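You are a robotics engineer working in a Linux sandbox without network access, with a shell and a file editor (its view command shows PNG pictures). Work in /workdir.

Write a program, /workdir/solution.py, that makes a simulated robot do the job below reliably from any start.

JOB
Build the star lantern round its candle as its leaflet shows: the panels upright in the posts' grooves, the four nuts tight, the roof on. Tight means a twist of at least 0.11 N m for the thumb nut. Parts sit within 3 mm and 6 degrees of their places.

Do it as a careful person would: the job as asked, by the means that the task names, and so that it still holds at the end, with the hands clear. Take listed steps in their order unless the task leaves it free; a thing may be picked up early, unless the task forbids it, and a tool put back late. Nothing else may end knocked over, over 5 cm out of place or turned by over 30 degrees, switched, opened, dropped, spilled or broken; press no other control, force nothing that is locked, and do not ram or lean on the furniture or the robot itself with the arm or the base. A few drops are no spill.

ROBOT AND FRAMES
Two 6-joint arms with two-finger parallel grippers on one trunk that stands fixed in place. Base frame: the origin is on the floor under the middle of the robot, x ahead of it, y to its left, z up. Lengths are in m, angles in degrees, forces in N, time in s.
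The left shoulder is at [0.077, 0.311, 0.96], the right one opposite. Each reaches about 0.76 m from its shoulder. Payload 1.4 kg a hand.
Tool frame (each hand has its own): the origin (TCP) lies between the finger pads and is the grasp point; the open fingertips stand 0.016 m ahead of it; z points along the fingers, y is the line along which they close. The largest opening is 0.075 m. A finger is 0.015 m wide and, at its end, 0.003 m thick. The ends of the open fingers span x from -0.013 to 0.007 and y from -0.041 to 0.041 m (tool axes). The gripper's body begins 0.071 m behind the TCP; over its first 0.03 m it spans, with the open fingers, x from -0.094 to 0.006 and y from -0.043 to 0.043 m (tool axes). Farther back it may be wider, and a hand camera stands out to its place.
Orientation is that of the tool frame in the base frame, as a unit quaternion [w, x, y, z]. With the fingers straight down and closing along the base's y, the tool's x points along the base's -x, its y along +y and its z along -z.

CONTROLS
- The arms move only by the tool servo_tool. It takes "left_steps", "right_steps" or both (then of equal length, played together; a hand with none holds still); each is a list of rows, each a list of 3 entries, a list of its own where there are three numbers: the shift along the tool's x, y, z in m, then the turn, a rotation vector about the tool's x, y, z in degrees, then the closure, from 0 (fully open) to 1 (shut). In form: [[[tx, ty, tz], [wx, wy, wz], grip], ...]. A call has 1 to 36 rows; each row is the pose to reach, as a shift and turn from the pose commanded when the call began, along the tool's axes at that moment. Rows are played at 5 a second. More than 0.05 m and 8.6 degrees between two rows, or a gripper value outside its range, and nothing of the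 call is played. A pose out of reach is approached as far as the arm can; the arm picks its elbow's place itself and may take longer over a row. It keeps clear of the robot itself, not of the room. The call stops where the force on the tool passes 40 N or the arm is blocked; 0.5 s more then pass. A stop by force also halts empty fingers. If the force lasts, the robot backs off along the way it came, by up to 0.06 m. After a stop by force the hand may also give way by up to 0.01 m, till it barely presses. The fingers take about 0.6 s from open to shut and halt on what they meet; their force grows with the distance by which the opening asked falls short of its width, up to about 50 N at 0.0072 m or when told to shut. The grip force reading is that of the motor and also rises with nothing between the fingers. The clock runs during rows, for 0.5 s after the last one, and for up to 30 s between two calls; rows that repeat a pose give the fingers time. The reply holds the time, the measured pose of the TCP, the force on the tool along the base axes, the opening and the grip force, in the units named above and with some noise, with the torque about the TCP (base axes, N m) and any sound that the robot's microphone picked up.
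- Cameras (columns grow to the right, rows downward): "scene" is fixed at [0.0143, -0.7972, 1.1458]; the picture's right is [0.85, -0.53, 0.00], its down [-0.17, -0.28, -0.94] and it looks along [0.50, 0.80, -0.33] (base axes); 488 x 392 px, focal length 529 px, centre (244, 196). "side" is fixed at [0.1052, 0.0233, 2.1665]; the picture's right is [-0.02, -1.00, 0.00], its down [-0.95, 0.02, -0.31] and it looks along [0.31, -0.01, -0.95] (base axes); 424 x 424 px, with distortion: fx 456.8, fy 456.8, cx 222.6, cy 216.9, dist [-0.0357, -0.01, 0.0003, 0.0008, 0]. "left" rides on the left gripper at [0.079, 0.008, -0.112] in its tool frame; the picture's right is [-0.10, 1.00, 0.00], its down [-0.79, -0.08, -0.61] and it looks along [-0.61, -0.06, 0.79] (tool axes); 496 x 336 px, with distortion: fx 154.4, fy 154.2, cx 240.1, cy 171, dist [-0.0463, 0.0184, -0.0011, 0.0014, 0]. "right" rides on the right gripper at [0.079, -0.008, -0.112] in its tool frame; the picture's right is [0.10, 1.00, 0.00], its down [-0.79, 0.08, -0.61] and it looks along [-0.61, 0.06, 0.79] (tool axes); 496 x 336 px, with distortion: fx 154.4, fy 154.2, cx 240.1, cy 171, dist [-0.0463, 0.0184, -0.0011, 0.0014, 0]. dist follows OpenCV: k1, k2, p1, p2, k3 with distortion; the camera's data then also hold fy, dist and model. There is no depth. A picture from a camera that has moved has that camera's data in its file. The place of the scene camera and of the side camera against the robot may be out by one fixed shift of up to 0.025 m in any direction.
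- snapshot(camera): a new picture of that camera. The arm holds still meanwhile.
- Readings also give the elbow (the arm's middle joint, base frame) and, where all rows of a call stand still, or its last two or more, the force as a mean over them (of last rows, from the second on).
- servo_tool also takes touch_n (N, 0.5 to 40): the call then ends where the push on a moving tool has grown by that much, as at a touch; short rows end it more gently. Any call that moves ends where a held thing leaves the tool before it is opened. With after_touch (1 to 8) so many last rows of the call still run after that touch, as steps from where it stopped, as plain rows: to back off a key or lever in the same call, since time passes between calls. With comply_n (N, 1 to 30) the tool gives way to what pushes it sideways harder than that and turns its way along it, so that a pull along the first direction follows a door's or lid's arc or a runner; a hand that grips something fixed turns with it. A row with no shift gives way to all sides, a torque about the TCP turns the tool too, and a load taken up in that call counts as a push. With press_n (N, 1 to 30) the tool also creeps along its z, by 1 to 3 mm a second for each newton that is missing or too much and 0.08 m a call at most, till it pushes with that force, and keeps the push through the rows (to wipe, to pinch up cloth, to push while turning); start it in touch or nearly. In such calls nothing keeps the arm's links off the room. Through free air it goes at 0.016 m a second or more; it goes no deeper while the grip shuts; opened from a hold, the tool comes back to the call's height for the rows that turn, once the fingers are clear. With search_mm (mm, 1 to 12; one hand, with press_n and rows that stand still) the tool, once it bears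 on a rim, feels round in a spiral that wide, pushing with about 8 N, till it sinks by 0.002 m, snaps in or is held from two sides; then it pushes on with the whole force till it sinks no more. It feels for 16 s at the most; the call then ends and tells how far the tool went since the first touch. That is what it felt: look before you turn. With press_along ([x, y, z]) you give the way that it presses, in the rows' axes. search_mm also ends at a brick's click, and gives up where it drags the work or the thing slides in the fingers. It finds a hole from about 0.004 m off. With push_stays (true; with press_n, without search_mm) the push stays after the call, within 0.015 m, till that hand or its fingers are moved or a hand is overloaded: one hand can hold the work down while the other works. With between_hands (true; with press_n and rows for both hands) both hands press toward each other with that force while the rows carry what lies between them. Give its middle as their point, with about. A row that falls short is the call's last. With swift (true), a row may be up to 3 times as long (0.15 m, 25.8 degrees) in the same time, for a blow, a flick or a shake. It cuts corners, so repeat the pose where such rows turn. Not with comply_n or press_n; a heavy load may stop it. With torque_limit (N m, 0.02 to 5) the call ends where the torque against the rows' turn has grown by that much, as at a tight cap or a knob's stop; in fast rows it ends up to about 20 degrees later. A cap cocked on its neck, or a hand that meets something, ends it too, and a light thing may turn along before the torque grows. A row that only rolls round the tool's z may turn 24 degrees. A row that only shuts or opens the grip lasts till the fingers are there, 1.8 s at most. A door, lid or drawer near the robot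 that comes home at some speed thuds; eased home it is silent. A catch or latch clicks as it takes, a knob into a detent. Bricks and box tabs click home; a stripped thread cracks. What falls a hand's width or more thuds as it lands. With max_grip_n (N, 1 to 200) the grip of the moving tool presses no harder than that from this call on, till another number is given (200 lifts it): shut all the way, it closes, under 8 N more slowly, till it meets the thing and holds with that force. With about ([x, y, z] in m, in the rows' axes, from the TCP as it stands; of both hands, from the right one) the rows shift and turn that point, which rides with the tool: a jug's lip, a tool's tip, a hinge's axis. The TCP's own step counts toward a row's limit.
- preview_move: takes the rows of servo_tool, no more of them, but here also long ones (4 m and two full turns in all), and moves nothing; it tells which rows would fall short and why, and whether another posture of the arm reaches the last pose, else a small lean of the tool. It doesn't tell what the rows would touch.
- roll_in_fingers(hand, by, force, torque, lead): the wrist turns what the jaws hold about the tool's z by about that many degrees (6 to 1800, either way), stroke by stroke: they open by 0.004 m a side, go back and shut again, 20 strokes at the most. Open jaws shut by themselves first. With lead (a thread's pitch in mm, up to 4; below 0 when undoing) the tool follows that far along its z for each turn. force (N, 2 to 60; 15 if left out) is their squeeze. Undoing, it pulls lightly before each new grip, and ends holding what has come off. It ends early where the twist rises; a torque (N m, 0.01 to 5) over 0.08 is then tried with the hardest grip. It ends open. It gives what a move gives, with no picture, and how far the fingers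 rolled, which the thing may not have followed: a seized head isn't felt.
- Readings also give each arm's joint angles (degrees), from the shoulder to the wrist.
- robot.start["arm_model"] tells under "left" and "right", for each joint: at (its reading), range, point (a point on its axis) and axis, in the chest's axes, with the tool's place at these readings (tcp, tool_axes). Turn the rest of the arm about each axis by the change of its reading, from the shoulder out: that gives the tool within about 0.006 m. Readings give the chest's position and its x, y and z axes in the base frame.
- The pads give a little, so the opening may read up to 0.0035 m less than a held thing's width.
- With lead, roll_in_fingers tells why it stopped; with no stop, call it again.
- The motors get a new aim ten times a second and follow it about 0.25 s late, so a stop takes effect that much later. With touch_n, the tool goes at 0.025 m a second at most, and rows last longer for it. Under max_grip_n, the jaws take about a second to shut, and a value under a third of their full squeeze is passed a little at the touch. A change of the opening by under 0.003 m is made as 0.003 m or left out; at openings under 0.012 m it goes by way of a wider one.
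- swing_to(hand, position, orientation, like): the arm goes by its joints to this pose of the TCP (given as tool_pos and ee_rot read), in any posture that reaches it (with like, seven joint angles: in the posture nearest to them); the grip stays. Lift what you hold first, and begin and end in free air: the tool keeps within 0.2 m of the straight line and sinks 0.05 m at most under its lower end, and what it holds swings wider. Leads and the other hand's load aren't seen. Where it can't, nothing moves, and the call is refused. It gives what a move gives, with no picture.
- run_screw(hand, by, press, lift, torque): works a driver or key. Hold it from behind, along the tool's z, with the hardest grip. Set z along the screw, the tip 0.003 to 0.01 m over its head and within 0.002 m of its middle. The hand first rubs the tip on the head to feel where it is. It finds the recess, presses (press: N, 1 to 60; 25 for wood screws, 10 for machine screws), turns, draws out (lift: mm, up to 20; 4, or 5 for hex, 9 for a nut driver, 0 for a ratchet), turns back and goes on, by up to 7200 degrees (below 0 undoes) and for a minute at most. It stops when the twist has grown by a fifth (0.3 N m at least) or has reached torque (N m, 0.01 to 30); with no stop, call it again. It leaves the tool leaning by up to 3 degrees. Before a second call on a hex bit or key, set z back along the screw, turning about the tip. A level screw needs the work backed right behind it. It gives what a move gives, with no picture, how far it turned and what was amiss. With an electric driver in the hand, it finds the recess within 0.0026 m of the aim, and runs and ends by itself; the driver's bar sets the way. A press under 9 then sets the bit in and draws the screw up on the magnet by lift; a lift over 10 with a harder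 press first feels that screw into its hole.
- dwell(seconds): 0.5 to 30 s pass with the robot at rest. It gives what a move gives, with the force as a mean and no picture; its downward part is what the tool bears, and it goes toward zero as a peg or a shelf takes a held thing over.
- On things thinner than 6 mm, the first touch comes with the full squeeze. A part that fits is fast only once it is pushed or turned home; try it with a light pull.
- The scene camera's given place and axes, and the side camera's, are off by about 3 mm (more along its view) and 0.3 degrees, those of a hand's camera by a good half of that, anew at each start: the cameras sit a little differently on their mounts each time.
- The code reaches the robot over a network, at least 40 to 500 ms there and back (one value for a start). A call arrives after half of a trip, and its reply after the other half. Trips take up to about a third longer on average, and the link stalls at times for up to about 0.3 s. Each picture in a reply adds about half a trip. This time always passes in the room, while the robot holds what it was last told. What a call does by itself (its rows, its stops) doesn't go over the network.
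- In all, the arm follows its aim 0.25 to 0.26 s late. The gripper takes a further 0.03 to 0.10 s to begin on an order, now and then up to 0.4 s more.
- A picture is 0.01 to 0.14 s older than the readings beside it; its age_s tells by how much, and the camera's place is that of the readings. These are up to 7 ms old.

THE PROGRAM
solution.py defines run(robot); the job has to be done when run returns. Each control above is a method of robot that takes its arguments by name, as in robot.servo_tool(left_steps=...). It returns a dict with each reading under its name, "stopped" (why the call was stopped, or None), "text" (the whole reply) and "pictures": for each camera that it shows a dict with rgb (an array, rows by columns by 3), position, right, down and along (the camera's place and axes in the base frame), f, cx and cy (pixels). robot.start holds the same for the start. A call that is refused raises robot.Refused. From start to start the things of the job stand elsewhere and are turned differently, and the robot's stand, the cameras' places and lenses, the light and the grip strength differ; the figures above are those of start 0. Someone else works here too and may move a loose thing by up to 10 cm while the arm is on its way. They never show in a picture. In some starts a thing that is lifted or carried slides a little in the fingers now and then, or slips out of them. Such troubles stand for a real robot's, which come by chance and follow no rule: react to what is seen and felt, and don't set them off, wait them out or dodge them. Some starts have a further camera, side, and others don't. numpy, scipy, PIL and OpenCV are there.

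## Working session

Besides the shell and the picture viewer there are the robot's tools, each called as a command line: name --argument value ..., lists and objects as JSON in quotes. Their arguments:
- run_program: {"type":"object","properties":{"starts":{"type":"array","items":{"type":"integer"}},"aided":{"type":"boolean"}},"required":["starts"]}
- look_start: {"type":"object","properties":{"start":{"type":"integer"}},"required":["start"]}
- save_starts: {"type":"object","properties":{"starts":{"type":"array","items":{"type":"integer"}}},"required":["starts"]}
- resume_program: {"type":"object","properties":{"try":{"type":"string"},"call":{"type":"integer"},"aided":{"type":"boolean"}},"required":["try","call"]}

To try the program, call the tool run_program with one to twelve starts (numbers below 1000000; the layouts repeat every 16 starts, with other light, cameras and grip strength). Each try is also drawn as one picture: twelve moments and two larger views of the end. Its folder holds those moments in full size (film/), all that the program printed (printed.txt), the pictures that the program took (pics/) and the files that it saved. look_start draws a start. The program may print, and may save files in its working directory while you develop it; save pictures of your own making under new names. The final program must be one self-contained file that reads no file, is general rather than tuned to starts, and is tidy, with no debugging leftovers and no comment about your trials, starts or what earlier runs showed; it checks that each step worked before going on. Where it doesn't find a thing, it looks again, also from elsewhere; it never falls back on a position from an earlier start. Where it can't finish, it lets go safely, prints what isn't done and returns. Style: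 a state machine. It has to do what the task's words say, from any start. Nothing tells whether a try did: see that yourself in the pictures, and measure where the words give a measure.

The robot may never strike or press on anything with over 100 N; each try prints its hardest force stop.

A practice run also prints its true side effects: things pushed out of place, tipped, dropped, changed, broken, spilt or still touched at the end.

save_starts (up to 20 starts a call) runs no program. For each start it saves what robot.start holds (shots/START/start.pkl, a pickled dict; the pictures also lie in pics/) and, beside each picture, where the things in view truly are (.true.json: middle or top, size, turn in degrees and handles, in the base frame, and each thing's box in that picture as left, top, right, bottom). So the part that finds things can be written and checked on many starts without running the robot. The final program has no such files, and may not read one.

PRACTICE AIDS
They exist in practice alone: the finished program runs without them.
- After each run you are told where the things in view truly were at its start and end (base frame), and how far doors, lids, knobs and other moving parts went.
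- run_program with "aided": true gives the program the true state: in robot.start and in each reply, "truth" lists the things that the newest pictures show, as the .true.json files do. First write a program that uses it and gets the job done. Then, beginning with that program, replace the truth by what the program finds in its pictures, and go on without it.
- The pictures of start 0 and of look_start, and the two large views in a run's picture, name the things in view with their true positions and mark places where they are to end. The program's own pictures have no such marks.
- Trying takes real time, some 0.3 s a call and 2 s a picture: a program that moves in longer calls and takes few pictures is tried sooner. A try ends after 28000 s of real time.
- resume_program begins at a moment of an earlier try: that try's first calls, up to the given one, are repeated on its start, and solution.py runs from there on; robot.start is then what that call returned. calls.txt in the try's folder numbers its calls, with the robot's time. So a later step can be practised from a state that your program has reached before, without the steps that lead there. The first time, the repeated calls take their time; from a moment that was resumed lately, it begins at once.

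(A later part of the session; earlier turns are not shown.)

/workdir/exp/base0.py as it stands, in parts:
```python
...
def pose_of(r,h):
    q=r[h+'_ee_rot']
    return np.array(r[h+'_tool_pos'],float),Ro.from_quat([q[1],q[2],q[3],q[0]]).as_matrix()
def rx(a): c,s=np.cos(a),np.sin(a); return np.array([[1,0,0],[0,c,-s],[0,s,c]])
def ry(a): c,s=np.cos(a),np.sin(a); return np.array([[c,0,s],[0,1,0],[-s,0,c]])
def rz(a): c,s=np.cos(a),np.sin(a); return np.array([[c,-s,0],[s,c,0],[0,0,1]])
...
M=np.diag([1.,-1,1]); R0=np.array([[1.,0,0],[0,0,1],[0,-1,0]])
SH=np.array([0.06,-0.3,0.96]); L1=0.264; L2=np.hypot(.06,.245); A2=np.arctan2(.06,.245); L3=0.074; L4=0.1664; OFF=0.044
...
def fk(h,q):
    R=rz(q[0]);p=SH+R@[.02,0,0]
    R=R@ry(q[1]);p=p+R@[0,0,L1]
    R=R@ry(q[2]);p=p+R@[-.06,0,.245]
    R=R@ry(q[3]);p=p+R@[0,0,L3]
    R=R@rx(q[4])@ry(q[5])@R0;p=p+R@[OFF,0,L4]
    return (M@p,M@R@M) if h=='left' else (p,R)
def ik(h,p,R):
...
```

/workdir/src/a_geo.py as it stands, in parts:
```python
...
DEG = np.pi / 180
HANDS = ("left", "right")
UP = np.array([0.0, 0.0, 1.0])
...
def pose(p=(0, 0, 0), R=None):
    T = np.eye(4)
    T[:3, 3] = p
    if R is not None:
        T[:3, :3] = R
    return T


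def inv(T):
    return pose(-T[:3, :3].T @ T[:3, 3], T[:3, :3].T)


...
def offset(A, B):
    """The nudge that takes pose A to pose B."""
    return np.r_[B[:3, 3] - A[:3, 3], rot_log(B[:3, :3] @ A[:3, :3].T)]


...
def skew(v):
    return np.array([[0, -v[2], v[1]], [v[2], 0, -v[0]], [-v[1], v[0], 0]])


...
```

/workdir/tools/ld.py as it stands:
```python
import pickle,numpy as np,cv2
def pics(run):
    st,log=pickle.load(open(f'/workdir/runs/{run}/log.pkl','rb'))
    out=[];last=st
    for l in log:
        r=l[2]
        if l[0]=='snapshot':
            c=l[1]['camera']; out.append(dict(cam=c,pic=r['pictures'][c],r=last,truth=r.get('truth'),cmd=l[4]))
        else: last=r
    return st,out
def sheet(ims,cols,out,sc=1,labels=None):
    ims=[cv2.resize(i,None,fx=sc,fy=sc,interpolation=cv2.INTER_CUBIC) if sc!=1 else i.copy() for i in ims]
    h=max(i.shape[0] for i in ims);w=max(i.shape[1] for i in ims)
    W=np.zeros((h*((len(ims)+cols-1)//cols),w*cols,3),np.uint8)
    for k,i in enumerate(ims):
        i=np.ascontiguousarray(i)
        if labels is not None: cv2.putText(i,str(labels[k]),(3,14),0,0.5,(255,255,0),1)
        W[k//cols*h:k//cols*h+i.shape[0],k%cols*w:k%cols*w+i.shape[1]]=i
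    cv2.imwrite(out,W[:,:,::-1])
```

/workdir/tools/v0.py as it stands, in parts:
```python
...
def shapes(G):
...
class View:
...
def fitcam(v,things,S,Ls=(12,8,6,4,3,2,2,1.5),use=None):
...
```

View /workdir/view/a.png

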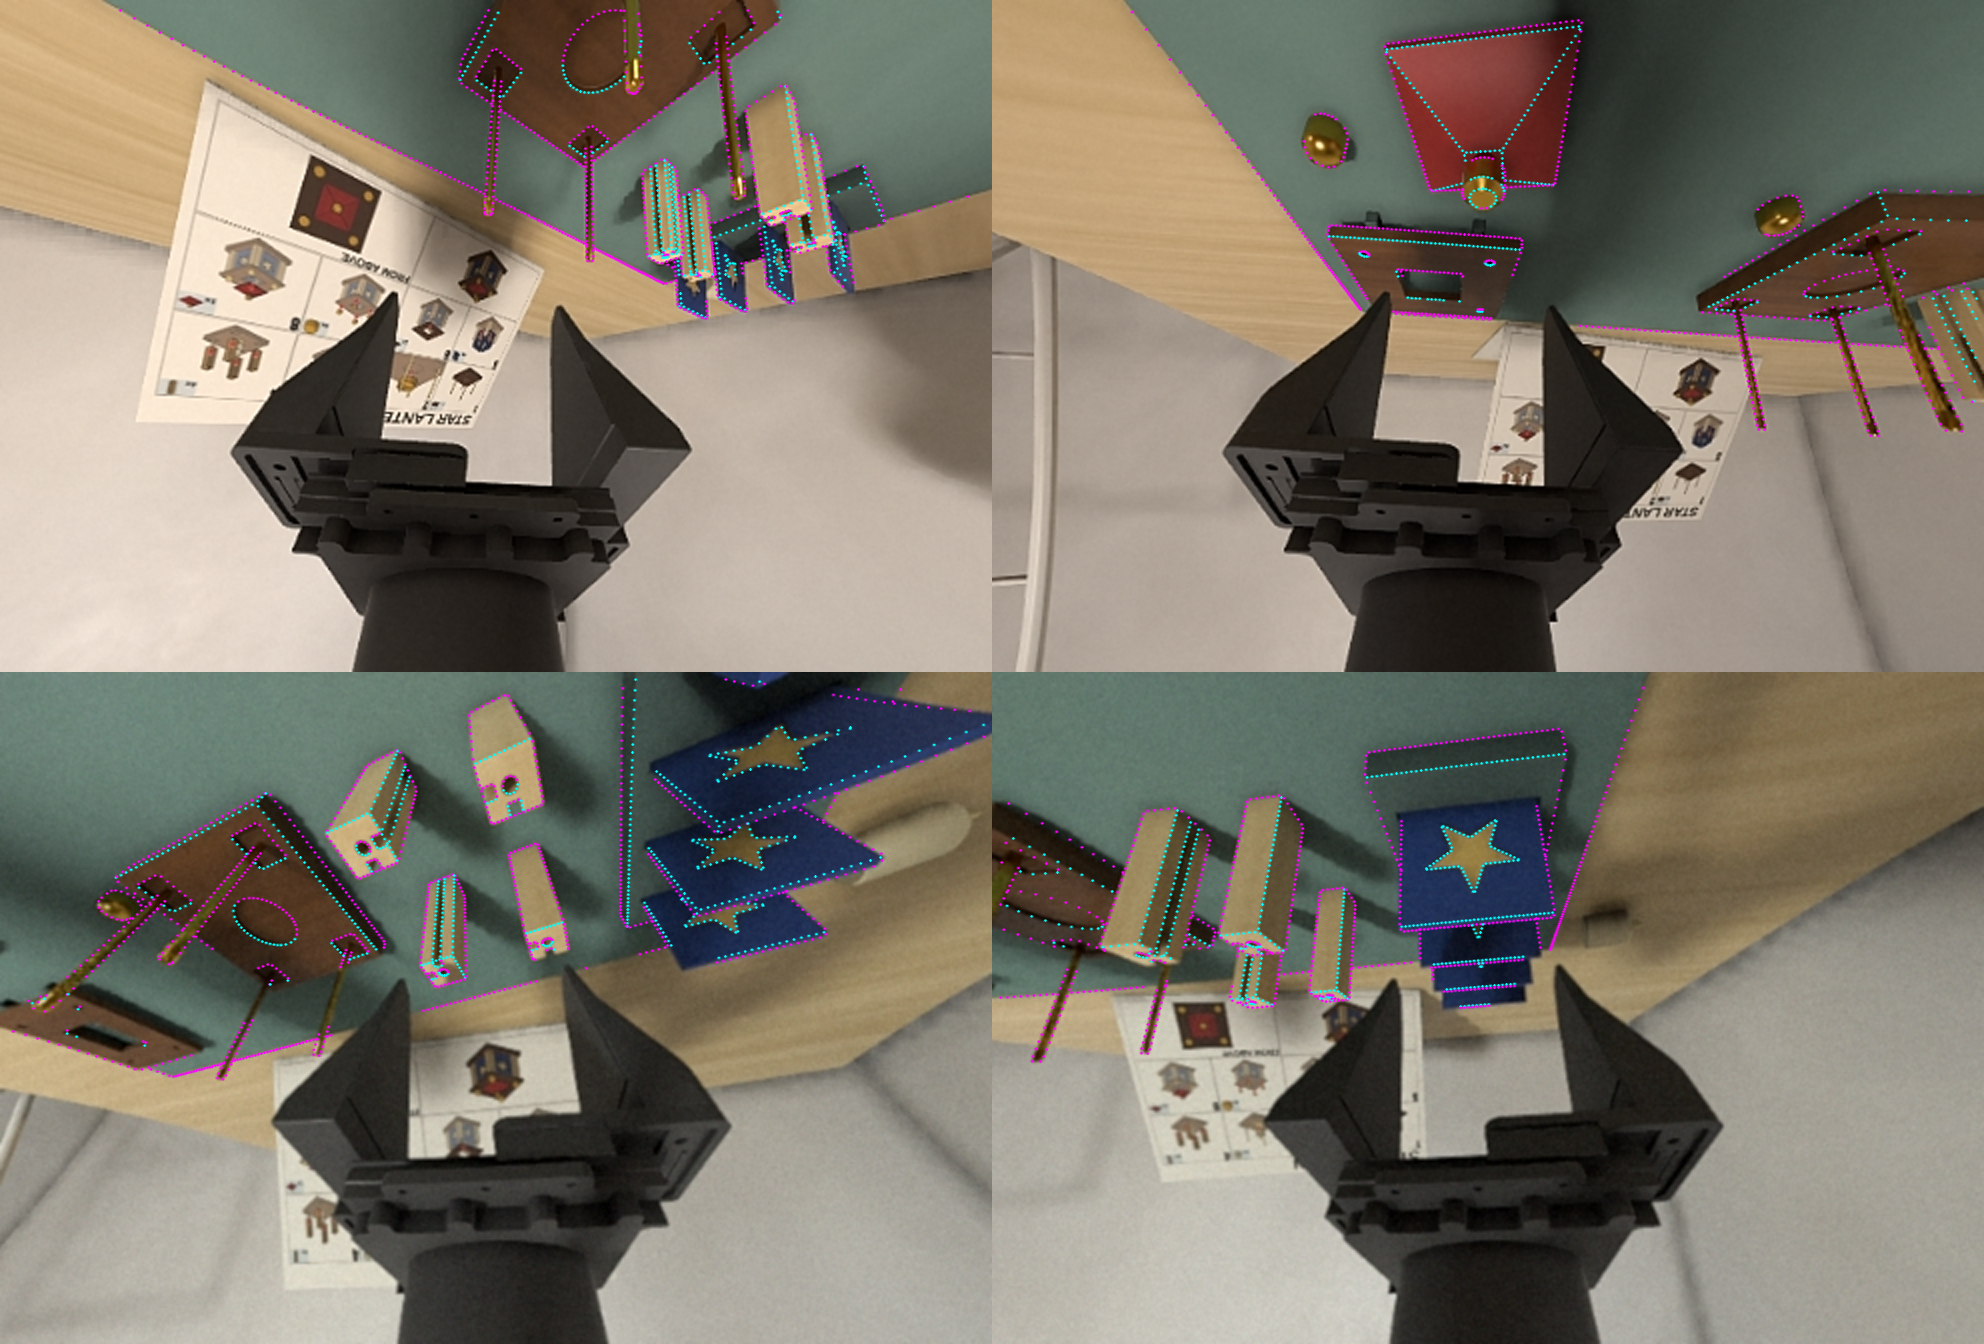

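```bash
cd /workdir; cat > tools/t3.py <<'E'
exec(open('/workdir/tools/v0.py').read())
exec(open('/workdir/exp/base0.py').read())
G,th,vs=pickle.load(open('exp/ba0.pkl','rb'));S=shapes(G)
for k,T in th:
    if k=='star panel': print(T[:3,3],T[:3,2])
known={(a,b):T for a,b,T in vs}
data={}
for run in ('004_start18','004_start2'):
    st,P=pics(run)
    tt=[t for t in th if not(run=='004_start2' and t[0]=='lantern roof')]
    for h in HANDS:
        m=View(st['pictures'][h]).T; p,R=pose_of(st,h); mount=inv(pose(p,R))@m
        ms=[inv(pose(*pose_of(q['r'],h)))@View(q['pic']).T for q in P if q['cam']==h]
        mount=pose(np.mean([a[:3,3] for a in ms],0),Ro.from_matrix([a[:3,:3] for a in ms]).mean().as_matrix()); print(run,h,mount[:3].round(4).tolist())
        D=[]
        for i,q in enumerate(P):
            if q['cam']!=h: continue
            v=View(q['pic'])
            if (run,i) in known: v.T=known[run,i]; mm,r,ww,w=fitcam(v,tt,S,(2,1.5))
            else: mm,r,ww,w=fitcam(v,tt,S,(8,6,4,3,2,1.5,1.5))
            Tr=v.T0@inv(mount);Tt=v.T@inv(mount)
            qr=ik(h,Tr[:3,3],Tr[:3,:3]);qt=ik(h,Tt[:3,3],Tt[:3,:3]);qc=ik(h,*q['cmd'][h])
            D.append((i,Tr,Tt,qr,qc,q['r'],ww.sum()))
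            if run=='004_start18' or 22<i<50 and 0: print(i,(offset(Tr,Tt)*[1e3,1e3,1e3,57.3,57.3,57.3]).round(2),np.degrees(qr).round(0),np.degrees(qt-qr).round(2) if qt is not None else None,'%.2f'%(ww.sum()/w.sum()))
        data[run,h]=D
pickle.dump(data,open('exp/err0.pkl','wb'))
E
python3 tools/t3.py
```

```text
[0.4656 0.3201 0.7534] [0.0002 0.0008 1.    ]
[0.5076 0.3202 0.7533] [ 0.0002 -0.0009  1.    ]
[0.5498 0.3202 0.7533] [-0.0028 -0.0025  1.    ]
[0.5919 0.3201 0.753 ] [0.0005 0.0029 1.    ]
004_start18 left [[-0.0982, -0.7862, -0.6101, 0.0788], [0.9952, -0.0773, -0.0606, 0.008], [0.0005, -0.6131, 0.79, -0.1125]]
50 [-1.07 -1.42  0.39  0.44 -1.29  0.5 ] [10.  7. 91. 71. 90. -1.] [ 0.63 -1.29  1.37 -1.26  0.85  0.99] 0.59
51 [-2.26 -2.99  1.87  0.3  -1.08  0.52] [14. 10. 95. 45. 90. -0.] [ 0.89 -1.16  1.26 -1.07  1.2   0.93] 0.55
52 [-2.14 -2.53  1.06  0.21 -0.97  0.71] [23. 29. 81. 35. 89. -1.] [ 0.73 -0.94  1.5  -1.37  1.3   0.84] 0.65
53 [-2.62 -3.16  0.39  0.22 -0.94  0.77] [30. 43. 65. 37. 90. -0.] [ 0.78 -0.9   1.74 -1.53  1.44  0.88] 0.63
54 [-2.05  4.56  0.25  0.15 -0.57  0.9 ] [ 31.  36.  75.  33.  91. -49.] [-0.07 -1.19  2.12 -1.33  0.83  0.42] 0.61
55 [-0.07 -3.71  0.45  0.5  -1.1   0.36] [15. 32. 78. 50. 88. 45.] [ 0.79 -0.76  1.17 -1.37  1.12  0.81] 0.65
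56 [-0.76 -2.21  0.02  0.4  -1.12  0.61] [16. 39. 69. 56. 90.  2.] [ 0.56 -1.07  1.85 -1.72  0.99  0.94] 0.61
57 [-1.16 -4.24 -0.19  0.49 -1.05  0.37] [15. 47. 62. 56. 90. -0.] [ 0.79 -1.07  2.   -1.82  1.02  0.93] 0.63
58 [-2.26 -0.75  1.04  0.65 -1.16  0.52] [ 20.  33.  85.  57.  90. -75.] [ 0.61 -1.13  1.77 -1.49  1.11  1.03] 0.58
59 [ 1.35 -1.17  0.32  0.79 -1.04  0.27] [ 1. 31. 83. 61. 89. 71.] [ 0.49 -0.74  0.96 -1.25  0.88  0.68] 0.64
60 [-0.92 -2.82  1.93  0.24 -0.88  0.59] [ -3.  15. 118.  12.  88.  -2.] [ 0.64 -0.93  1.13 -1.12  0.87  0.89] 0.62
61 [-2.14 -0.17  0.62  0.49 -0.71  0.61] [  3.  32.  86.  51.  91. -77.] [ 0.28 -0.95  1.55 -1.26  0.69  0.78] 0.50
62 [-3.   -2.63  2.51  1.12 -0.79  1.63] [-14.  51.  62.  32.  91.   1.] [ 0.69 -2.08  3.64 -2.55  2.08  1.36] 0.66
63 [-0.02 -0.88  0.05  0.55 -1.08  0.59] [-0. 18. 97. 55. 90. -0.] [ 0.38 -0.99  1.3  -1.39  0.71  0.85] 0.61
64 [ 0.68 -1.37  0.09  0.53 -1.28  0.52] [ 10.  19. 126.  30.  90.   0.] [ 0.62 -0.79  0.99 -1.36  0.87  1.06] 0.61
65 [-0.27 -3.27 -1.02  0.32 -1.5   0.5 ] [ 33.  30. 115.  30.  91.   8.] [ 0.97 -0.41  0.88 -1.52  1.23  1.35] 0.60
66 [-1.56 -4.14 -0.42  0.42 -1.5   0.27] [ 29.  14. 102.  59.  90.   4.] [ 1.28 -0.84  1.05 -1.29  1.24  1.44] 0.57
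68 [-3.2  -2.72  1.64  0.38 -1.08  0.63] [ 26.  -8. 132.  22.  69. -27.] [ 1.51 -1.31  0.98 -0.92  1.91  1.34] 0.58
004_start18 right [[0.097, -0.7866, -0.6099, 0.0793], [0.9953, 0.0772, 0.0588, -0.0077], [0.0008, -0.6127, 0.7903, -0.113]]
0 [-1.18  4.74 -0.62 -0.35 -1.56 -1.16] [26. 15. 82. 73. 91.  6.] [ 1.24 -0.96  1.34 -1.55  1.43  2.18] 0.61
1 [-1.98  4.54  1.29  0.04 -1.17 -1.27] [23.  8. 98. 44. 91.  3.] [ 1.2  -0.91  1.09 -1.19  1.62  1.93] 0.66
2 [-0.99  2.15  1.49  0.06 -0.88 -1.58] [24. 24. 84. 37. 90. -0.] [ 0.67 -0.73  1.04 -1.12  1.55  1.66] 0.62
3 [-1.58  2.19  1.11  0.14 -0.7  -1.53] [29. 36. 74. 30. 90. -0.] [ 0.64 -0.67  1.15 -1.15  1.57  1.51] 0.65
4 [-0.96  2.19 -0.03 -0.01 -0.75 -1.6 ] [33. 50. 56. 39. 89. -1.] [ 0.59 -0.62  1.37 -1.37  1.62  1.53] 0.69
5 [-0.51  4.26  0.17 -0.15 -0.73 -1.26] [30. 47. 58. 40. 87. 45.] [ 0.77 -0.38  0.81 -1.04  1.57  1.38] 0.69
6 [-2.23  1.17 -0.88  0.05 -0.56 -1.45] [ 37.  46.  60.  39.  91. -48.] [ 0.55 -0.5   1.33 -1.25  1.39  1.46] 0.58
7 [-3.85  1.96  0.35  0.07 -1.08 -1.15] [ 32.  25.  91.  44.  92. -83.] [ 0.89 -0.95  1.69 -1.59  1.2   1.73] 0.59
8 [-1.48  3.98  0.47 -0.18 -1.24 -1.13] [26. 33. 75. 52. 91.  1.] [ 0.87 -0.91  1.5  -1.58  1.37  1.63] 0.57
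9 [ 1.85  1.51  1.06 -0.42 -1.12 -1.19] [21. 25. 90. 50. 89. 86.] [ 0.55 -0.53  0.59 -0.96  1.23  1.47] 0.73
10 [ 1.45  2.31  1.82 -0.4  -1.07 -1.28] [ 3. 26. 87. 47. 91. 48.] [ 0.6  -0.78  0.9  -1.12  1.09  1.6 ] 0.75
11 [-0.24  1.39  2.01  0.01 -0.87 -1.5 ] [ 3. 46. 69. 35. 92.  3.] [ 0.32 -0.93  1.46 -1.33  0.95  1.55] 0.76
12 [ 0.11  2.42  1.43 -0.18 -0.92 -1.5 ] [ 3. 49. 73. 32. 91.  3.] [ 0.47 -0.82  1.41 -1.44  1.07  1.66] 0.74
13 [-1.55  1.15  2.87  0.4  -0.89 -1.56] [  4.  36. 106.  -6.  93.   3.] [ 0.37 -0.86  1.3  -1.26  1.12  1.61] 0.68
14 [-1.29  1.45  0.83 -0.13 -1.13 -1.39] [ 11.  30.  87.  44.  94. -34.] [ 0.44 -0.96  1.51 -1.51  0.94  1.6 ] 0.62
15 [ 0.7   3.03 -0.07 -0.67 -1.37 -1.08] [ 9. 36. 91. 48. 91.  8.] [ 0.7  -0.88  1.38 -1.71  1.06  1.67] 0.66
16 [-0.08  1.32  2.17  0.17 -1.21 -1.49] [ 10.  20. 123.   4.  95.   8.] [ 0.49 -0.77  1.06 -1.35  1.16  1.61] 0.65
17 [ 0.99  2.47 -0.45 -0.67 -1.27 -1.14] [-1. 38. 96. 41. 90. -1.] [ 0.55 -0.84  1.46 -1.89  0.81  1.61] 0.69
18 [ 0.41  2.46  2.19  0.14 -1.13 -1.26] [ -2.  24. 132. -10.  89.  -1.] [ 0.59 -0.65  1.02 -1.5   0.93  1.61] 0.66
19 [ 1.57  3.   -1.08 -0.45 -1.2  -1.13] [-13.  36. 100.  33.  89.  -3.] [ 0.51 -0.69  1.51 -2.1   0.48  1.58] 0.64
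20 [ 0.94  0.89 -1.58 -0.75 -1.5  -1.24] [ -1.  15. 101.  63.  90.  -1.] [ 0.37 -1.11  1.55 -1.93  0.77  1.6 ] 0.61
21 [ 2.8  -0.01 -0.95 -0.76 -1.57 -1.25] [ 13.  12. 110.  58.  90.  53.] [ 0.37 -0.78  0.89 -1.45  1.12  1.61] 0.68
22 [-0.66  2.89 -0.36 -0.44 -1.51 -1.42] [26. 31. 82. 57. 90.  2.] [ 0.8  -0.92  1.51 -1.69  1.46  1.98] 0.64
23 [-0.61  2.86 -0.29 -0.41 -1.5  -1.41] [26. 31. 82. 57. 90.  2.] [ 0.78 -0.93  1.5  -1.69  1.43  1.96] 0.64
24 [-0.88  2.94 -0.2  -0.42 -1.5  -1.37] [26. 31. 82. 57. 90.  2.] [ 0.8  -0.98  1.57 -1.71  1.43  1.94] 0.63
25 [-1.05  3.49 -0.45 -0.41 -1.49 -1.29] [26. 31. 81. 57. 90.  1.] [ 0.88 -0.94  1.57 -1.74  1.41  1.94] 0.64
26 [-1.33  4.31 -0.49 -0.42 -1.47 -1.15] [26. 32. 81. 57. 90.  1.] [ 1.   -0.9   1.51 -1.7   1.42  1.92] 0.62
27 [-1.29  4.31 -0.33 -0.45 -1.48 -1.16] [26. 32. 80. 57. 90.  1.] [ 1.   -0.9   1.48 -1.67  1.45  1.92] 0.63
28 [-1.09  4.05 -0.53 -0.5  -1.46 -1.21] [26. 32. 80. 57. 90.  1.] [ 0.97 -0.84  1.43 -1.64  1.49  1.94] 0.63
29 [-1.    3.49 -0.55 -0.49 -1.43 -1.31] [26. 32. 81. 57. 90.  1.] [ 0.89 -0.84  1.44 -1.62  1.46  1.97] 0.65
30 [-0.34  2.75 -0.62 -0.44 -1.48 -1.36] [26. 32. 82. 57. 90.  1.] [ 0.75 -0.84  1.44 -1.69  1.41  1.88] 0.63
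31 [-0.46  2.58 -0.62 -0.44 -1.5  -1.37] [27. 31. 82. 57. 90.  1.] [ 0.74 -0.89  1.52 -1.73  1.42  1.89] 0.63
32 [-0.5   2.78 -0.75 -0.45 -1.48 -1.35] [27. 31. 83. 57. 90.  1.] [ 0.77 -0.85  1.48 -1.71  1.43  1.9 ] 0.64
33 [-0.59  3.04 -0.82 -0.48 -1.48 -1.34] [27. 31. 83. 57. 90.  2.] [ 0.82 -0.82  1.45 -1.69  1.46  1.94] 0.65
34 [-0.42  2.99 -0.92 -0.5  -1.45 -1.38] [27. 31. 83. 57. 90.  2.] [ 0.8  -0.75  1.36 -1.63  1.47  1.95] 0.65
35 [-0.55  3.01 -0.76 -0.46 -1.48 -1.36] [27. 31. 82. 57. 90.  2.] [ 0.81 -0.82  1.44 -1.68  1.47  1.94] 0.64
36 [-0.8   3.47 -0.63 -0.42 -1.47 -1.29] [27. 31. 82. 57. 90.  2.] [ 0.87 -0.84  1.45 -1.68  1.43  1.94] 0.63
37 [-1.2   4.46 -0.57 -0.42 -1.51 -1.17] [27. 31. 83. 57. 90.  2.] [ 1.02 -0.85  1.45 -1.71  1.44  1.97] 0.64
38 [-1.62  4.9  -0.65 -0.47 -1.47 -1.14] [27. 31. 83. 57. 90.  2.] [ 1.12 -0.83  1.43 -1.65  1.47  2.03] 0.65
39 [-1.03  4.53 -0.64 -0.42 -1.47 -1.18] [27. 31. 83. 57. 90.  2.] [ 1.02 -0.77  1.34 -1.64  1.42  1.98] 0.63
40 [-1.38  4.47 -0.75 -0.45 -1.48 -1.15] [27. 31. 83. 57. 90.  2.] [ 1.04 -0.85  1.48 -1.7   1.44  1.97] 0.64
41 [-1.25  4.73 -0.68 -0.48 -1.48 -1.15] [26. 31. 83. 57. 90.  1.] [ 1.08 -0.79  1.36 -1.63  1.47  2.01] 0.65
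42 [-1.48  4.33 -0.56 -0.46 -1.5  -1.15] [26. 30. 83. 57. 90.  1.] [ 1.04 -0.91  1.53 -1.71  1.46  1.97] 0.65
43 [-1.33  4.57 -0.9  -0.49 -1.48 -1.16] [26. 30. 82. 58. 90.  1.] [ 1.07 -0.81  1.44 -1.69  1.48  2.  ] 0.67
44 [-1.31  4.34 -0.73 -0.45 -1.48 -1.18] [26. 30. 82. 58. 90.  1.] [ 1.02 -0.86  1.48 -1.7   1.44  1.98] 0.65
45 [-1.25  4.48 -0.54 -0.45 -1.48 -1.15] [26. 30. 82. 57. 90.  1.] [ 1.04 -0.84  1.41 -1.65  1.44  1.96] 0.65
46 [-1.15  4.74 -0.41 -0.44 -1.48 -1.16] [26. 30. 83. 57. 90.  1.] [ 1.06 -0.8   1.32 -1.6   1.45  1.99] 0.64
47 [-1.24  4.5  -0.47 -0.43 -1.48 -1.16] [26. 30. 83. 57. 90.  1.] [ 1.03 -0.84  1.4  -1.64  1.42  1.96] 0.65
48 [-1.26  3.86 -0.11 -0.41 -1.48 -1.24] [27. 31. 83. 56. 90.  1.] [ 0.95 -0.93  1.46 -1.62  1.42  1.96] 0.63
49 [-1.4   4.21 -0.39 -0.44 -1.5  -1.2 ] [26. 30. 83. 56. 90.  1.] [ 1.02 -0.92  1.5  -1.69  1.46  1.98] 0.64
67 [-1.12  3.61 -1.96 -0.35 -1.6  -1.38] [40. 29. 87. 55. 89. -5.] [ 1.   -0.51  1.24 -1.73  1.7   2.11] 0.60
69 [-1.17  3.52 -1.98 -0.35 -1.62 -1.38] [40. 29. 87. 55. 89. -5.] [ 1.   -0.54  1.29 -1.76  1.71  2.1 ] 0.59
004_start2 left [[-0.0985, -0.7871, -0.6089, 0.0791], [0.9951, -0.0778, -0.0603, 0.0077], [0.0001, -0.6119, 0.791, -0.1127]]
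004_start2 right [[0.0966, -0.7871, -0.6092, 0.0788], [0.9953, 0.0761, 0.0595, -0.0082], [-0.0005, -0.6121, 0.7908, -0.1129]]
```

```bash
cd /workdir; cat > tools/t4.py <<'E'
exec(open('/workdir/tools/v0.py').read())
exec(open('/workdir/exp/base0.py').read())
data=pickle.load(open('exp/err0.pkl','rb'))
def FK(h,q): return pose(*fk(h,q))
def jac(h,q):
    T=FK(h,q); return np.stack([offset(T,FK(h,q+e*1e-6))/1e-6 for e in np.eye(6)],1)
def grav(q):
    # potential-energy gradient of a plausible mass model
    def U(q):
        R=ry(q[1]);p=R@[0,0,L1];u=1.2*p[2]*.5
        R=R@ry(q[2]);p2=p+R@[-.06,0,.245];u+=.9*(p[2]+p2[2])/2
        R=R@ry(q[3]);p3=p2+R@[0,0,L3];u+=.45*p3[2]
        R=R@rx(q[4])@ry(q[5])@R0;u+=.9*(p3+R@[0.005,0,.06])[2]
        return 9.81*u
    return np.array([(U(q)-U(q+e*1e-6))/1e-6 for e in np.eye(6)])
for key,D in data.items():
    h=key[1];rows=[];Y=[];Js=[];ids=[];mv=[];prev=None
    for i,Tr,Tt,qr,qc,r,w in D:
        J=jac(h,qr);tau=grav(qr);Rm=np.zeros((6,6));Rm[:3,:3]=Tr[:3,:3];Rm[3:,3:]=Tr[:3,:3]
        A=np.c_[J,J[:,1:5]*tau[1:5],Rm,np.eye(6)[:,:3]]
        Ji=np.linalg.inv(J);rows.append(A);Y.append(offset(Tr,Tt));Js.append(J);ids.append(i);mv.append(np.degrees(np.r_[qc[0]-qr[0],0 if prev is None else qr[0]-prev[0],qc[4]-qr[4],qc[5]-qr[5]]));prev=qr
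    sq=np.array([.3,.03,.03,.03,.1,.1])*DEG
    pri=np.r_[[2*DEG]*6,[.3*DEG]*4,[.002]*3,[.2*DEG]*3,[.0005]*3]
    H=np.diag(1/pri**2);b=0
    for A,y,J,i in zip(rows,Y,Js,ids):
        W=np.linalg.inv(J@np.diag(sq**2)@J.T+np.diag([.0003**2]*3+[(.05*DEG)**2]*3))*(.1 if 22<i<50 else 1);H+=A.T@W@A;b=b+A.T@W@y
    x=np.linalg.solve(H,b);print(key,'off',np.degrees(x[:6]).round(2),'sag',np.degrees(x[6:10]).round(3),'mount',(x[10:13]*1e3).round(2),np.degrees(x[13:16]).round(2),(x[16:]*1e3).round(2))
    E=[]
    for A,y,J,i,m in zip(rows,Y,Js,ids,mv):
        r=y-A@x;C=J@np.diag(sq**2)@J.T+np.diag([.0003**2]*3+[(.05*DEG)**2]*3);dq=sq**2*(J.T@np.linalg.solve(C,r));rr=(r-J@dq)*[1e3,1e3,1e3,57.3,57.3,57.3]
        E.append(np.r_[np.degrees(dq),rr])
        if key==('004_start2','right'): print(i,np.degrees(dq).round(2),rr.round(2),m.round(2))
    print('  sd',np.std(E,0).round(3))
E
python3 tools/t4.py
```

```text
('004_start18', 'left') off [ 0.21 -0.56  0.22 -0.86  1.06  0.54] sag [ 0.038 -0.016  0.388  0.23 ] mount [ 0.03 -1.88 -0.73] [ 0.11 -0.17  0.01] [-3.02 -1.27 -1.4 ]
  sd [0.21  0.03  0.021 0.016 0.226 0.142 0.484 0.373 0.338 0.062 0.047 0.06 ]
('004_start18', 'right') off [ 0.28 -1.04  0.21 -1.22  1.08  1.34] sag [0.058 0.096 0.442 0.092] mount [-0.75  1.46  1.48] [ 0.02 -0.12  0.  ] [-2.62  0.81  0.09]
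  sd [0.156 0.024 0.015 0.011 0.176 0.083 0.239 0.136 0.358 0.048 0.03  0.023]
('004_start2', 'left') off [ 0.64 -3.14  1.49 -0.75  1.12  0.56] sag [ 0.181 -0.079  0.977  0.274] mount [ 0.18 -1.03  5.21] [ 0.08 -0.09  0.  ] [ 1.08  0.78 -1.  ]
  sd [0.213 0.063 0.068 0.119 0.544 0.122 1.034 0.418 1.072 0.088 0.489 0.1  ]
('004_start2', 'right') off [-0.15 -0.83  0.07 -1.42  1.    0.81] sag [0.042 0.14  0.482 0.001] mount [ 1.43  0.77 -0.17] [-0.03 -0.02  0.  ] [-4.52  3.09  1.95]
0 [0.07 0.02 0.02 0.01 0.14 0.1 ] [-0.05  0.19 -0.05 -0.06  0.02 -0.03] [-0.16  0.    0.17 -0.05]
1 [ 0.31 -0.04 -0.03 -0.01  0.04  0.05] [-0.13  0.1   0.38 -0.   -0.03 -0.02] [-0.23 -3.26 -0.   -0.24]
2 [-0.   -0.02 -0.02 -0.    0.09  0.02] [ 0.18  0.17  0.42 -0.04  0.02 -0.02] [ 0.12  1.05 -0.3  -0.36]
3 [ 0.01 -0.02  0.    0.02  0.13 -0.01] [-0.22 -0.03  0.36 -0.05  0.02 -0.02] [ 0.22  4.79 -0.   -0.04]
4 [ 0.06  0.02  0.02  0.02  0.19 -0.01] [-0.16  0.02 -0.07 -0.06  0.   -0.03] [ 0.08  4.42 -0.2  -0.2 ]
5 [ 0.27  0.02  0.03  0.02  0.1  -0.1 ] [-0.3  -0.17 -0.15 -0.04 -0.01  0.  ] [-0.1  -3.68 -0.11  0.32]
6 [0.07 0.05 0.04 0.03 0.15 0.04] [-0.    0.16 -0.28 -0.07  0.04 -0.04] [ 0.19  7.35  0.02 -0.34]
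7 [0.38 0.   0.   0.   0.26 0.16] [-0.19  0.31 -0.   -0.07 -0.03 -0.07] [ 0.12 -4.84  0.2  -0.33]
8 [ 0.22 -0.01 -0.    0.    0.14 -0.03] [-0.07  0.02  0.13 -0.04 -0.01 -0.  ] [-0.06 -6.21  0.14  0.52]
9 [ 0.08 -0.01 -0.    0.01 -0.01 -0.06] [ 0.07 -0.05  0.26 -0.01  0.03  0.02] [-0.1  -4.99  0.04  0.16]
10 [ 0.19 -0.04 -0.04  0.02 -0.15  0.23] [ 0.49  0.26  1.27  0.01  0.15 -0.04] [ -0.01 -18.47   0.28  -0.43]
11 [-0.03 -0.05 -0.04 -0.01 -0.18  0.18] [ 0.47  0.09  0.62  0.05  0.05 -0.02] [ 0.1   0.73  0.08 -0.29]
12 [-0.04 -0.03 -0.04 -0.01 -0.14  0.15] [ 0.8   0.13  0.5   0.04  0.09 -0.02] [ 0.01  0.13 -0.09  0.03]
13 [-0.07 -0.02 -0.03 -0.02 -0.25  0.2 ] [ 0.28 -0.03  0.14  0.08 -0.01  0.01] [ 0.17  0.39  0.34 -0.23]
14 [-0.04  0.   -0.03  0.   -0.05  0.13] [ 1.09  0.35  0.55 -0.01  0.15 -0.05] [ 0.1   7.15  0.   -0.28]
15 [ 0.05  0.01 -0.03 -0.02 -0.05 -0.04] [ 0.89  0.08 -0.16  0.01  0.06  0.01] [-0.21 -2.34 -0.12  0.41]
16 [-0.19 -0.02 -0.03 -0.03 -0.3   0.01] [ 0.34 -0.25 -0.07  0.09 -0.03  0.05] [ 0.15  1.32  0.23 -0.04]
17 [ 0.05  0.02 -0.03 -0.02 -0.19  0.07] [ 1.01  0.05 -0.33  0.04  0.07 -0.01] [ -0.27 -11.13  -0.1   -0.43]
18 [-0.    0.01 -0.05 -0.04 -0.34  0.  ] [ 1.05 -0.33 -0.93  0.1  -0.03  0.06] [-0.14 -0.51 -0.21 -0.15]
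19 [-1.3  -0.13  0.16 -0.01 -0.97 -1.5 ] [-8.01 -0.5   0.28  0.14 -1.01  0.4 ] [ -0.29 -11.28   0.03  -0.36]
20 [-0.2   0.01 -0.05 -0.04 -0.2  -0.03] [ 1.43 -0.08 -0.14  0.06  0.05  0.01] [ 0.06 12.85  0.14  0.26]
21 [-0.32 -0.   -0.02  0.01  0.01 -0.13] [ 0.65 -0.14  0.54 -0.01  0.09  0.04] [ 0.26 13.1   0.17  0.28]
22 [-0.07  0.    0.01  0.01  0.17  0.09] [-0.33 -0.02 -0.07 -0.04 -0.03 -0.03] [ 0.16 13.32  0.08 -0.5 ]
23 [0.14 0.02 0.03 0.01 0.21 0.15] [-0.42  0.07 -0.27 -0.06 -0.03 -0.05] [ 0.33 -0.23  0.15 -0.28]
24 [0.06 0.01 0.02 0.01 0.21 0.11] [-0.43 -0.01 -0.14 -0.05 -0.05 -0.03] [ 0.16  0.11  0.12 -0.19]
25 [0.11 0.   0.01 0.01 0.2  0.09] [-0.41 -0.02 -0.1  -0.04 -0.05 -0.03] [ 0.09 -0.05  0.11 -0.2 ]
26 [0.19 0.01 0.01 0.   0.2  0.11] [-0.34  0.06 -0.22 -0.04 -0.05 -0.03] [ 0.06 -0.08  0.07 -0.2 ]
27 [ 0.21 -0.    0.01  0.01  0.23  0.1 ] [-0.46 -0.   -0.08 -0.05 -0.06 -0.03] [-0.06 -0.01  0.07 -0.3 ]
28 [0.2  0.   0.01 0.01 0.23 0.1 ] [-0.45 -0.   -0.12 -0.05 -0.06 -0.03] [ 0.05  0.01  0.1  -0.18]
29 [0.14 0.02 0.02 0.01 0.22 0.1 ] [-0.3   0.06 -0.33 -0.06 -0.04 -0.03] [ 0.11  0.07  0.09 -0.08]
30 [0.07 0.02 0.02 0.01 0.23 0.1 ] [-0.27  0.06 -0.2  -0.06 -0.03 -0.03] [0.17 0.06 0.14 0.07]
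31 [-0.02  0.02  0.03  0.01  0.22  0.06] [-0.43 -0.09 -0.3  -0.05 -0.05 -0.02] [0.19 0.1  0.14 0.13]
32 [-0.05  0.02  0.03  0.01  0.21  0.04] [-0.29 -0.05 -0.31 -0.05 -0.03 -0.02] [0.27 0.04 0.16 0.24]
33 [0.01 0.02 0.02 0.01 0.23 0.08] [-0.34 -0.01 -0.21 -0.06 -0.03 -0.03] [0.31 0.21 0.21 0.32]
34 [-0.    0.01  0.02  0.01  0.23  0.08] [-0.24  0.03 -0.08 -0.06 -0.02 -0.03] [0.29 0.26 0.25 0.32]
35 [-0.03  0.01  0.02  0.01  0.22  0.06] [-0.31 -0.02 -0.05 -0.06 -0.03 -0.02] [0.3  0.23 0.29 0.27]
36 [0.05 0.01 0.02 0.01 0.23 0.08] [-0.32  0.01 -0.11 -0.06 -0.03 -0.03] [ 0.14 -0.08  0.25  0.05]
37 [0.19 0.01 0.02 0.01 0.22 0.09] [-0.28  0.06 -0.18 -0.05 -0.04 -0.03] [ 0.05 -0.16  0.21 -0.13]
38 [0.26 0.02 0.03 0.01 0.22 0.11] [-0.52 -0.03 -0.23 -0.05 -0.04 -0.03] [-0.08 -0.11  0.16 -0.24]
39 [0.21 0.02 0.02 0.01 0.21 0.06] [-0.22  0.05 -0.17 -0.06 -0.02 -0.02] [-0.08 -0.25  0.12 -0.25]
40 [0.26 0.03 0.03 0.01 0.2  0.11] [-0.3   0.08 -0.29 -0.06 -0.02 -0.03] [-0.01 -0.07  0.12 -0.16]
41 [0.24 0.02 0.03 0.01 0.22 0.09] [-0.5  -0.04 -0.41 -0.04 -0.06 -0.03] [-0.03  0.02  0.14 -0.18]
42 [0.12 0.03 0.03 0.01 0.21 0.07] [-0.35 -0.02 -0.33 -0.06 -0.02 -0.02] [-0.09  0.07  0.12 -0.15]
43 [0.22 0.02 0.03 0.01 0.21 0.09] [-0.38  0.01 -0.35 -0.05 -0.04 -0.03] [-0.01 -0.09  0.12 -0.13]
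44 [0.22 0.03 0.03 0.01 0.21 0.1 ] [-0.34  0.05 -0.34 -0.06 -0.03 -0.03] [ 0.01 -0.02  0.12 -0.11]
45 [0.2  0.02 0.03 0.01 0.2  0.09] [-0.37  0.01 -0.34 -0.05 -0.03 -0.03] [ 0.01 -0.    0.12 -0.11]
46 [0.21 0.01 0.02 0.01 0.22 0.1 ] [-0.4   0.03 -0.06 -0.06 -0.03 -0.03] [ 0.01 -0.    0.14 -0.11]
47 [0.22 0.   0.02 0.02 0.21 0.06] [-0.5  -0.08 -0.04 -0.05 -0.04 -0.02] [ 0.03 -0.02  0.13 -0.1 ]
48 [0.22 0.01 0.02 0.01 0.22 0.09] [-0.42 -0.   -0.12 -0.05 -0.04 -0.03] [ 0.04 -0.01  0.14 -0.08]
49 [0.22 0.01 0.02 0.01 0.22 0.09] [-0.38  0.03 -0.13 -0.06 -0.04 -0.03] [ 0.05 -0.01  0.14 -0.07]
67 [0.03 0.08 0.05 0.02 0.41 0.12] [ 0.07  0.37 -0.9  -0.14 -0.01 -0.04] [-0.   13.66 -0.04 -0.4 ]
69 [0.08 0.09 0.06 0.01 0.44 0.14] [ 0.02  0.37 -1.04 -0.14 -0.03 -0.05] [-0.    0.   -0.03 -0.39]
  sd [0.235 0.031 0.033 0.014 0.228 0.227 1.194 0.152 0.382 0.053 0.146 0.062]
```

```bash
cd /workdir; cat > tools/t4.py <<'E'
exec(open('/workdir/tools/v0.py').read())
exec(open('/workdir/exp/base0.py').read())
data=pickle.load(open('exp/err0.pkl','rb'))
def FK(h,q): return pose(*fk(h,q))
def jac(h,q):
    T=FK(h,q); return np.stack([offset(T,FK(h,q+e*1e-6))/1e-6 for e in np.eye(6)],1)
def grav(q):
    def U(q):
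        R=ry(q[1]);p=R@[0,0,L1];u=1.2*p[2]*.5
        R=R@ry(q[2]);p2=p+R@[-.06,0,.245];u+=.9*(p[2]+p2[2])/2
        R=R@ry(q[3]);p3=p2+R@[0,0,L3];u+=.45*p3[2]
        R=R@rx(q[4])@ry(q[5])@R0;u+=.9*(p3+R@[0.005,0,.06])[2]
        return 9.81*u
    return np.array([(U(q)-U(q+e*1e-6))/1e-6 for e in np.eye(6)])
for key,D in data.items():
    h=key[1];rows=[];Y=[];Js=[];ids=[];mv=[];prev=None
    for i,Tr,Tt,qr,qc,r,w in D:
        J=jac(h,qr);tau=grav(qr);Rm=np.zeros((6,6));Rm[:3,:3]=Tr[:3,:3];Rm[3:,3:]=Tr[:3,:3]
        B=np.eye(6);B[:3,3:]=-skew(Tr[:3,3]-(M@SH if h=='left' else SH))
        Mm=M if h=='left' else np.eye(3)
        Ls=np.c_[Mm@rz(qr[0])@ry(qr[1])@UP,Mm@rz(qr[0])@ry(qr[1]+qr[2])@UP]
        A=np.c_[J,J[:,1:5]*tau[1:5],Rm,B,np.r_[Ls,np.zeros((3,2))]]
        rows.append(A);Y.append(offset(Tr,Tt));Js.append(J);ids.append(i);mv.append(np.r_[np.degrees(np.r_[qc[0]-qr[0],0 if prev is None else qr[0]-prev[0]]),tau[3:]]);prev=qr
    sq=np.array([.25,.03,.03,.03,.1,.1])*DEG
    pri=np.r_[[2*DEG]*6,[.3*DEG]*4,[.002]*3,[.2*DEG]*3,[.003]*3,[.5*DEG]*3,[.001]*2]
    ww=np.array([.1 if 22<i<50 else 1 for i in ids]);rob=np.ones(len(ids))
    Cs=[J@np.diag(sq**2)@J.T+np.diag([.0003**2]*3+[(.05*DEG)**2]*3) for J in Js]
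    for it in range(8):
        H=np.diag(1/pri**2);b=0
        for A,y,C,w in zip(rows,Y,Cs,ww*rob):
            W=np.linalg.inv(C)*w;H+=A.T@W@A;b=b+A.T@W@y
        x=np.linalg.solve(H,b)
        chi=np.array([(y-A@x)@np.linalg.solve(C,y-A@x) for A,y,C in zip(rows,Y,Cs)]);rob=1/(1+(chi/20)**2)
    print(key,'off',np.degrees(x[:6]).round(2),'sag',np.degrees(x[6:10]).round(3),'mount',(x[10:13]*1e3).round(2),np.degrees(x[13:16]).round(2),'base',(x[16:19]*1e3).round(2),np.degrees(x[19:22]).round(2),x[22:]*1e3)
    E=[]
    for A,y,J,i,m,C,c in zip(rows,Y,Js,ids,mv,Cs,chi):
        r=y-A@x;dq=sq**2*(J.T@np.linalg.solve(C,r));rr=(r-J@dq)*[1e3,1e3,1e3,57.3,57.3,57.3]
        if c<30:E.append(np.r_[np.degrees(dq),rr])
        if key==('004_start18','right') and not 24<i<50 or c>30: print(i,np.degrees(dq).round(2),rr.round(2),m.round(2))
    print('  sd',np.std(E,0).round(3))
E
python3 tools/t4.py
```

```text
('004_start18', 'left') off [ 0.29  0.32 -0.12 -0.66  0.95  0.62] sag [ 0.052 -0.007  0.277  0.171] mount [-0.38 -1.62  0.08] [ 0.11 -0.11  0.01] base [-4.31 -0.41 -2.15] [-0.15 -0.9  -0.02] [0.3899 0.0078]
54 [-0.77 -0.    0.05  0.06 -0.31 -0.25] [-0.78  1.11  0.41 -0.03  0.11 -0.14] [ 0.29  0.85  0.86 -0.03  0.02]
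62 [ 0.14 -0.15 -0.03  0.01  1.05  0.3 ] [-2.33 -1.46  1.21  0.28 -0.14  0.24] [ -0.2  -16.8    0.83  -0.     0.  ]
  sd [0.123 0.01  0.005 0.007 0.061 0.043 0.169 0.096 0.191 0.018 0.03  0.016]
('004_start18', 'right') off [ 0.2   0.11  0.27 -1.05  0.72  1.39] sag [0.055 0.037 0.475 0.051] mount [-0.91  1.32  1.73] [ 0.07 -0.17  0.  ] base [-3.69  0.34  0.33] [ 0.02 -1.15  0.01] [-0.4597  0.9995]
0 [ 0.16  0.01  0.01  0.   -0.03  0.02] [-0.09  0.03 -0.24  0.01 -0.   -0.  ] [-0.04  0.    0.21 -0.   -0.  ]
1 [ 0.19 -0.01 -0.   -0.    0.02  0.05] [-0.19  0.06  0.    0.   -0.02 -0.02] [-0.14 -3.23  0.71 -0.01 -0.  ]
2 [-0.17 -0.   -0.01  0.    0.02  0.01] [ 0.1   0.04  0.13 -0.01  0.02 -0.01] [ 0.33  0.94  0.83  0.   -0.  ]
3 [-0.16 -0.01 -0.    0.   -0.01  0.02] [-0.14 -0.1   0.16  0.01  0.   -0.  ] [-0.08  5.3   0.93  0.    0.  ]
4 [-0.18 -0.   -0.   -0.01  0.01  0.04] [ 0.02  0.02 -0.05  0.01 -0.01 -0.01] [ 0.07  4.13  0.84  0.   -0.  ]
5 [ 0.11  0.01 -0.01 -0.02 -0.02 -0.05] [ 0.21  0.09 -0.33  0.03 -0.04  0.02] [-0.1  -3.68  0.83  0.05 -0.02]
6 [-0.22  0.02  0.01  0.01 -0.1  -0.  ] [ 0.47  0.24  0.13 -0.03  0.09  0.01] [ 0.14  7.4   0.84 -0.04  0.02]
7 [ 0.11 -0.   -0.01 -0.   -0.1   0.02] [0.1  0.06 0.06 0.02 0.02 0.  ] [-0.05 -4.72  0.51 -0.06  0.02]
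8 [ 0.09 -0.01 -0.    0.   -0.06 -0.1 ] [-0.21 -0.24  0.06  0.03 -0.02  0.03] [-0.1  -6.33  0.48 -0.    0.  ]
9 [ 0.05 -0.02 -0.02 -0.   -0.1  -0.07] [0.35 0.02 0.4  0.01 0.04 0.03] [-0.23 -4.9   0.39  0.05 -0.01]
10 [ 0.18 -0.01 -0.01  0.    0.05  0.03] [ 0.06  0.1   0.26 -0.02  0.02 -0.01] [ -0.22 -18.4    0.49   0.02  -0.01]
11 [-0.13 -0.02  0.    0.02 -0.01 -0.02] [-0.18 -0.04  0.38  0.    0.04  0.  ] [ 0.1   0.53  0.71 -0.01 -0.  ]
12 [-0.   -0.    0.01  0.01  0.08  0.06] [-0.01  0.09  0.19 -0.02  0.04 -0.02] [ 0.22 -0.09  0.61 -0.01  0.  ]
13 [-0.13 -0.02  0.02  0.01  0.05  0.05] [-0.68  0.02  0.34 -0.   -0.02 -0.02] [ 0.19  0.58  1.02 -0.02 -0.  ]
14 [-0.14  0.02  0.01  0.02 -0.04 -0.05] [ 0.29 -0.03  0.14  0.    0.08  0.01] [-0.02  7.28  0.46 -0.06  0.01]
15 [ 0.14 -0.    0.01  0.01  0.04 -0.03] [-0.03 -0.01  0.22 -0.02  0.03  0.01] [-0.04 -2.63  0.11 -0.    0.  ]
16 [-0.11 -0.01 -0.01 -0.01 -0.02  0.02] [-0.11 -0.05  0.05  0.01 -0.03  0.  ] [ 0.39  1.25  0.81 -0.04 -0.  ]
17 [ 0.08  0.01  0.01  0.    0.03 -0.02] [ 0.08 -0.01 -0.13 -0.01  0.02  0.01] [ -0.03 -11.13   0.09  -0.     0.  ]
18 [ 0.06 -0.01 -0.02 -0.01  0.   -0.05] [ 0.22 -0.06 -0.04 -0.   -0.01  0.01] [-0.18 -0.24  0.82  0.    0.  ]
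19 [ 0.15  0.03  0.   -0.03 -0.05 -0.01] [ 0.18 -0.03 -0.9  -0.   -0.06  0.  ] [ -0.1  -11.5    0.23   0.    -0.  ]
20 [-0.12  0.02  0.   -0.02  0.   -0.06] [ 0.16 -0.12 -0.57  0.01 -0.02  0.01] [ 0.6  12.51 -0.04  0.   -0.  ]
21 [-0.2  -0.01 -0.01  0.01 -0.02 -0.1 ] [ 0.26 -0.17  0.36  0.01  0.04  0.03] [ 0.02 13.86 -0.03  0.04 -0.  ]
22 [-0.04 -0.01  0.01  0.01  0.04  0.06] [-0.34 -0.09  0.09 -0.   -0.02 -0.02] [ 0.06 13.19  0.22 -0.    0.  ]
23 [-0.05 -0.01  0.    0.01  0.02  0.05] [-0.33 -0.11  0.12  0.   -0.02 -0.01] [ 0.   -0.    0.22 -0.    0.  ]
24 [-0.02 -0.02  0.01  0.01  0.02  0.04] [-0.47 -0.19  0.19  0.01 -0.03 -0.01] [-0.03 -0.03  0.22 -0.    0.  ]
67 [-0.02  0.02  0.   -0.02  0.05  0.05] [ 0.12  0.18 -0.43 -0.   -0.02 -0.01] [ 0.43 13.1   0.21  0.    0.  ]
69 [-0.02  0.02  0.   -0.02  0.06  0.04] [ 0.05  0.12 -0.45  0.   -0.03 -0.01] [0.43 0.   0.21 0.   0.  ]
  sd [0.133 0.012 0.009 0.01  0.04  0.042 0.223 0.093 0.232 0.013 0.028 0.012]
('004_start2', 'left') off [ 0.26  0.1  -0.05 -0.74  0.91  0.27] sag [ 0.056 -0.001  0.263  0.2  ] mount [ 0.52 -0.99  0.41] [ 0.23 -0.26  0.  ] base [-3.47 -0.65 -2.56] [-0.15 -0.84 -0.02] [ 0.236 -0.209]
62 [0.77 0.29 0.29 0.55 2.62 0.29] [ 6.23 -0.45  4.84  0.04  2.48  0.51] [ -0.13 -16.92   0.83  -0.     0.  ]
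  sd [0.131 0.008 0.005 0.005 0.065 0.049 0.163 0.089 0.175 0.022 0.029 0.015]
('004_start2', 'right') off [ 0.16  0.09  0.17 -1.12  0.78  1.25] sag [0.055 0.064 0.451 0.01 ] mount [ 0.79  0.35 -0.69] [ 0.01 -0.01  0.01] base [-4.5   0.58  0.77] [ 0.   -1.13  0.01] [-0.5806  1.0897]
19 [-1.25 -0.15  0.21  0.01 -0.56 -1.61] [-9.41 -0.29  0.58  0.02 -1.08  0.4 ] [ -0.29 -11.28   0.23   0.    -0.  ]
  sd [0.119 0.012 0.011 0.009 0.036 0.046 0.317 0.149 0.255 0.016 0.046 0.014]
```

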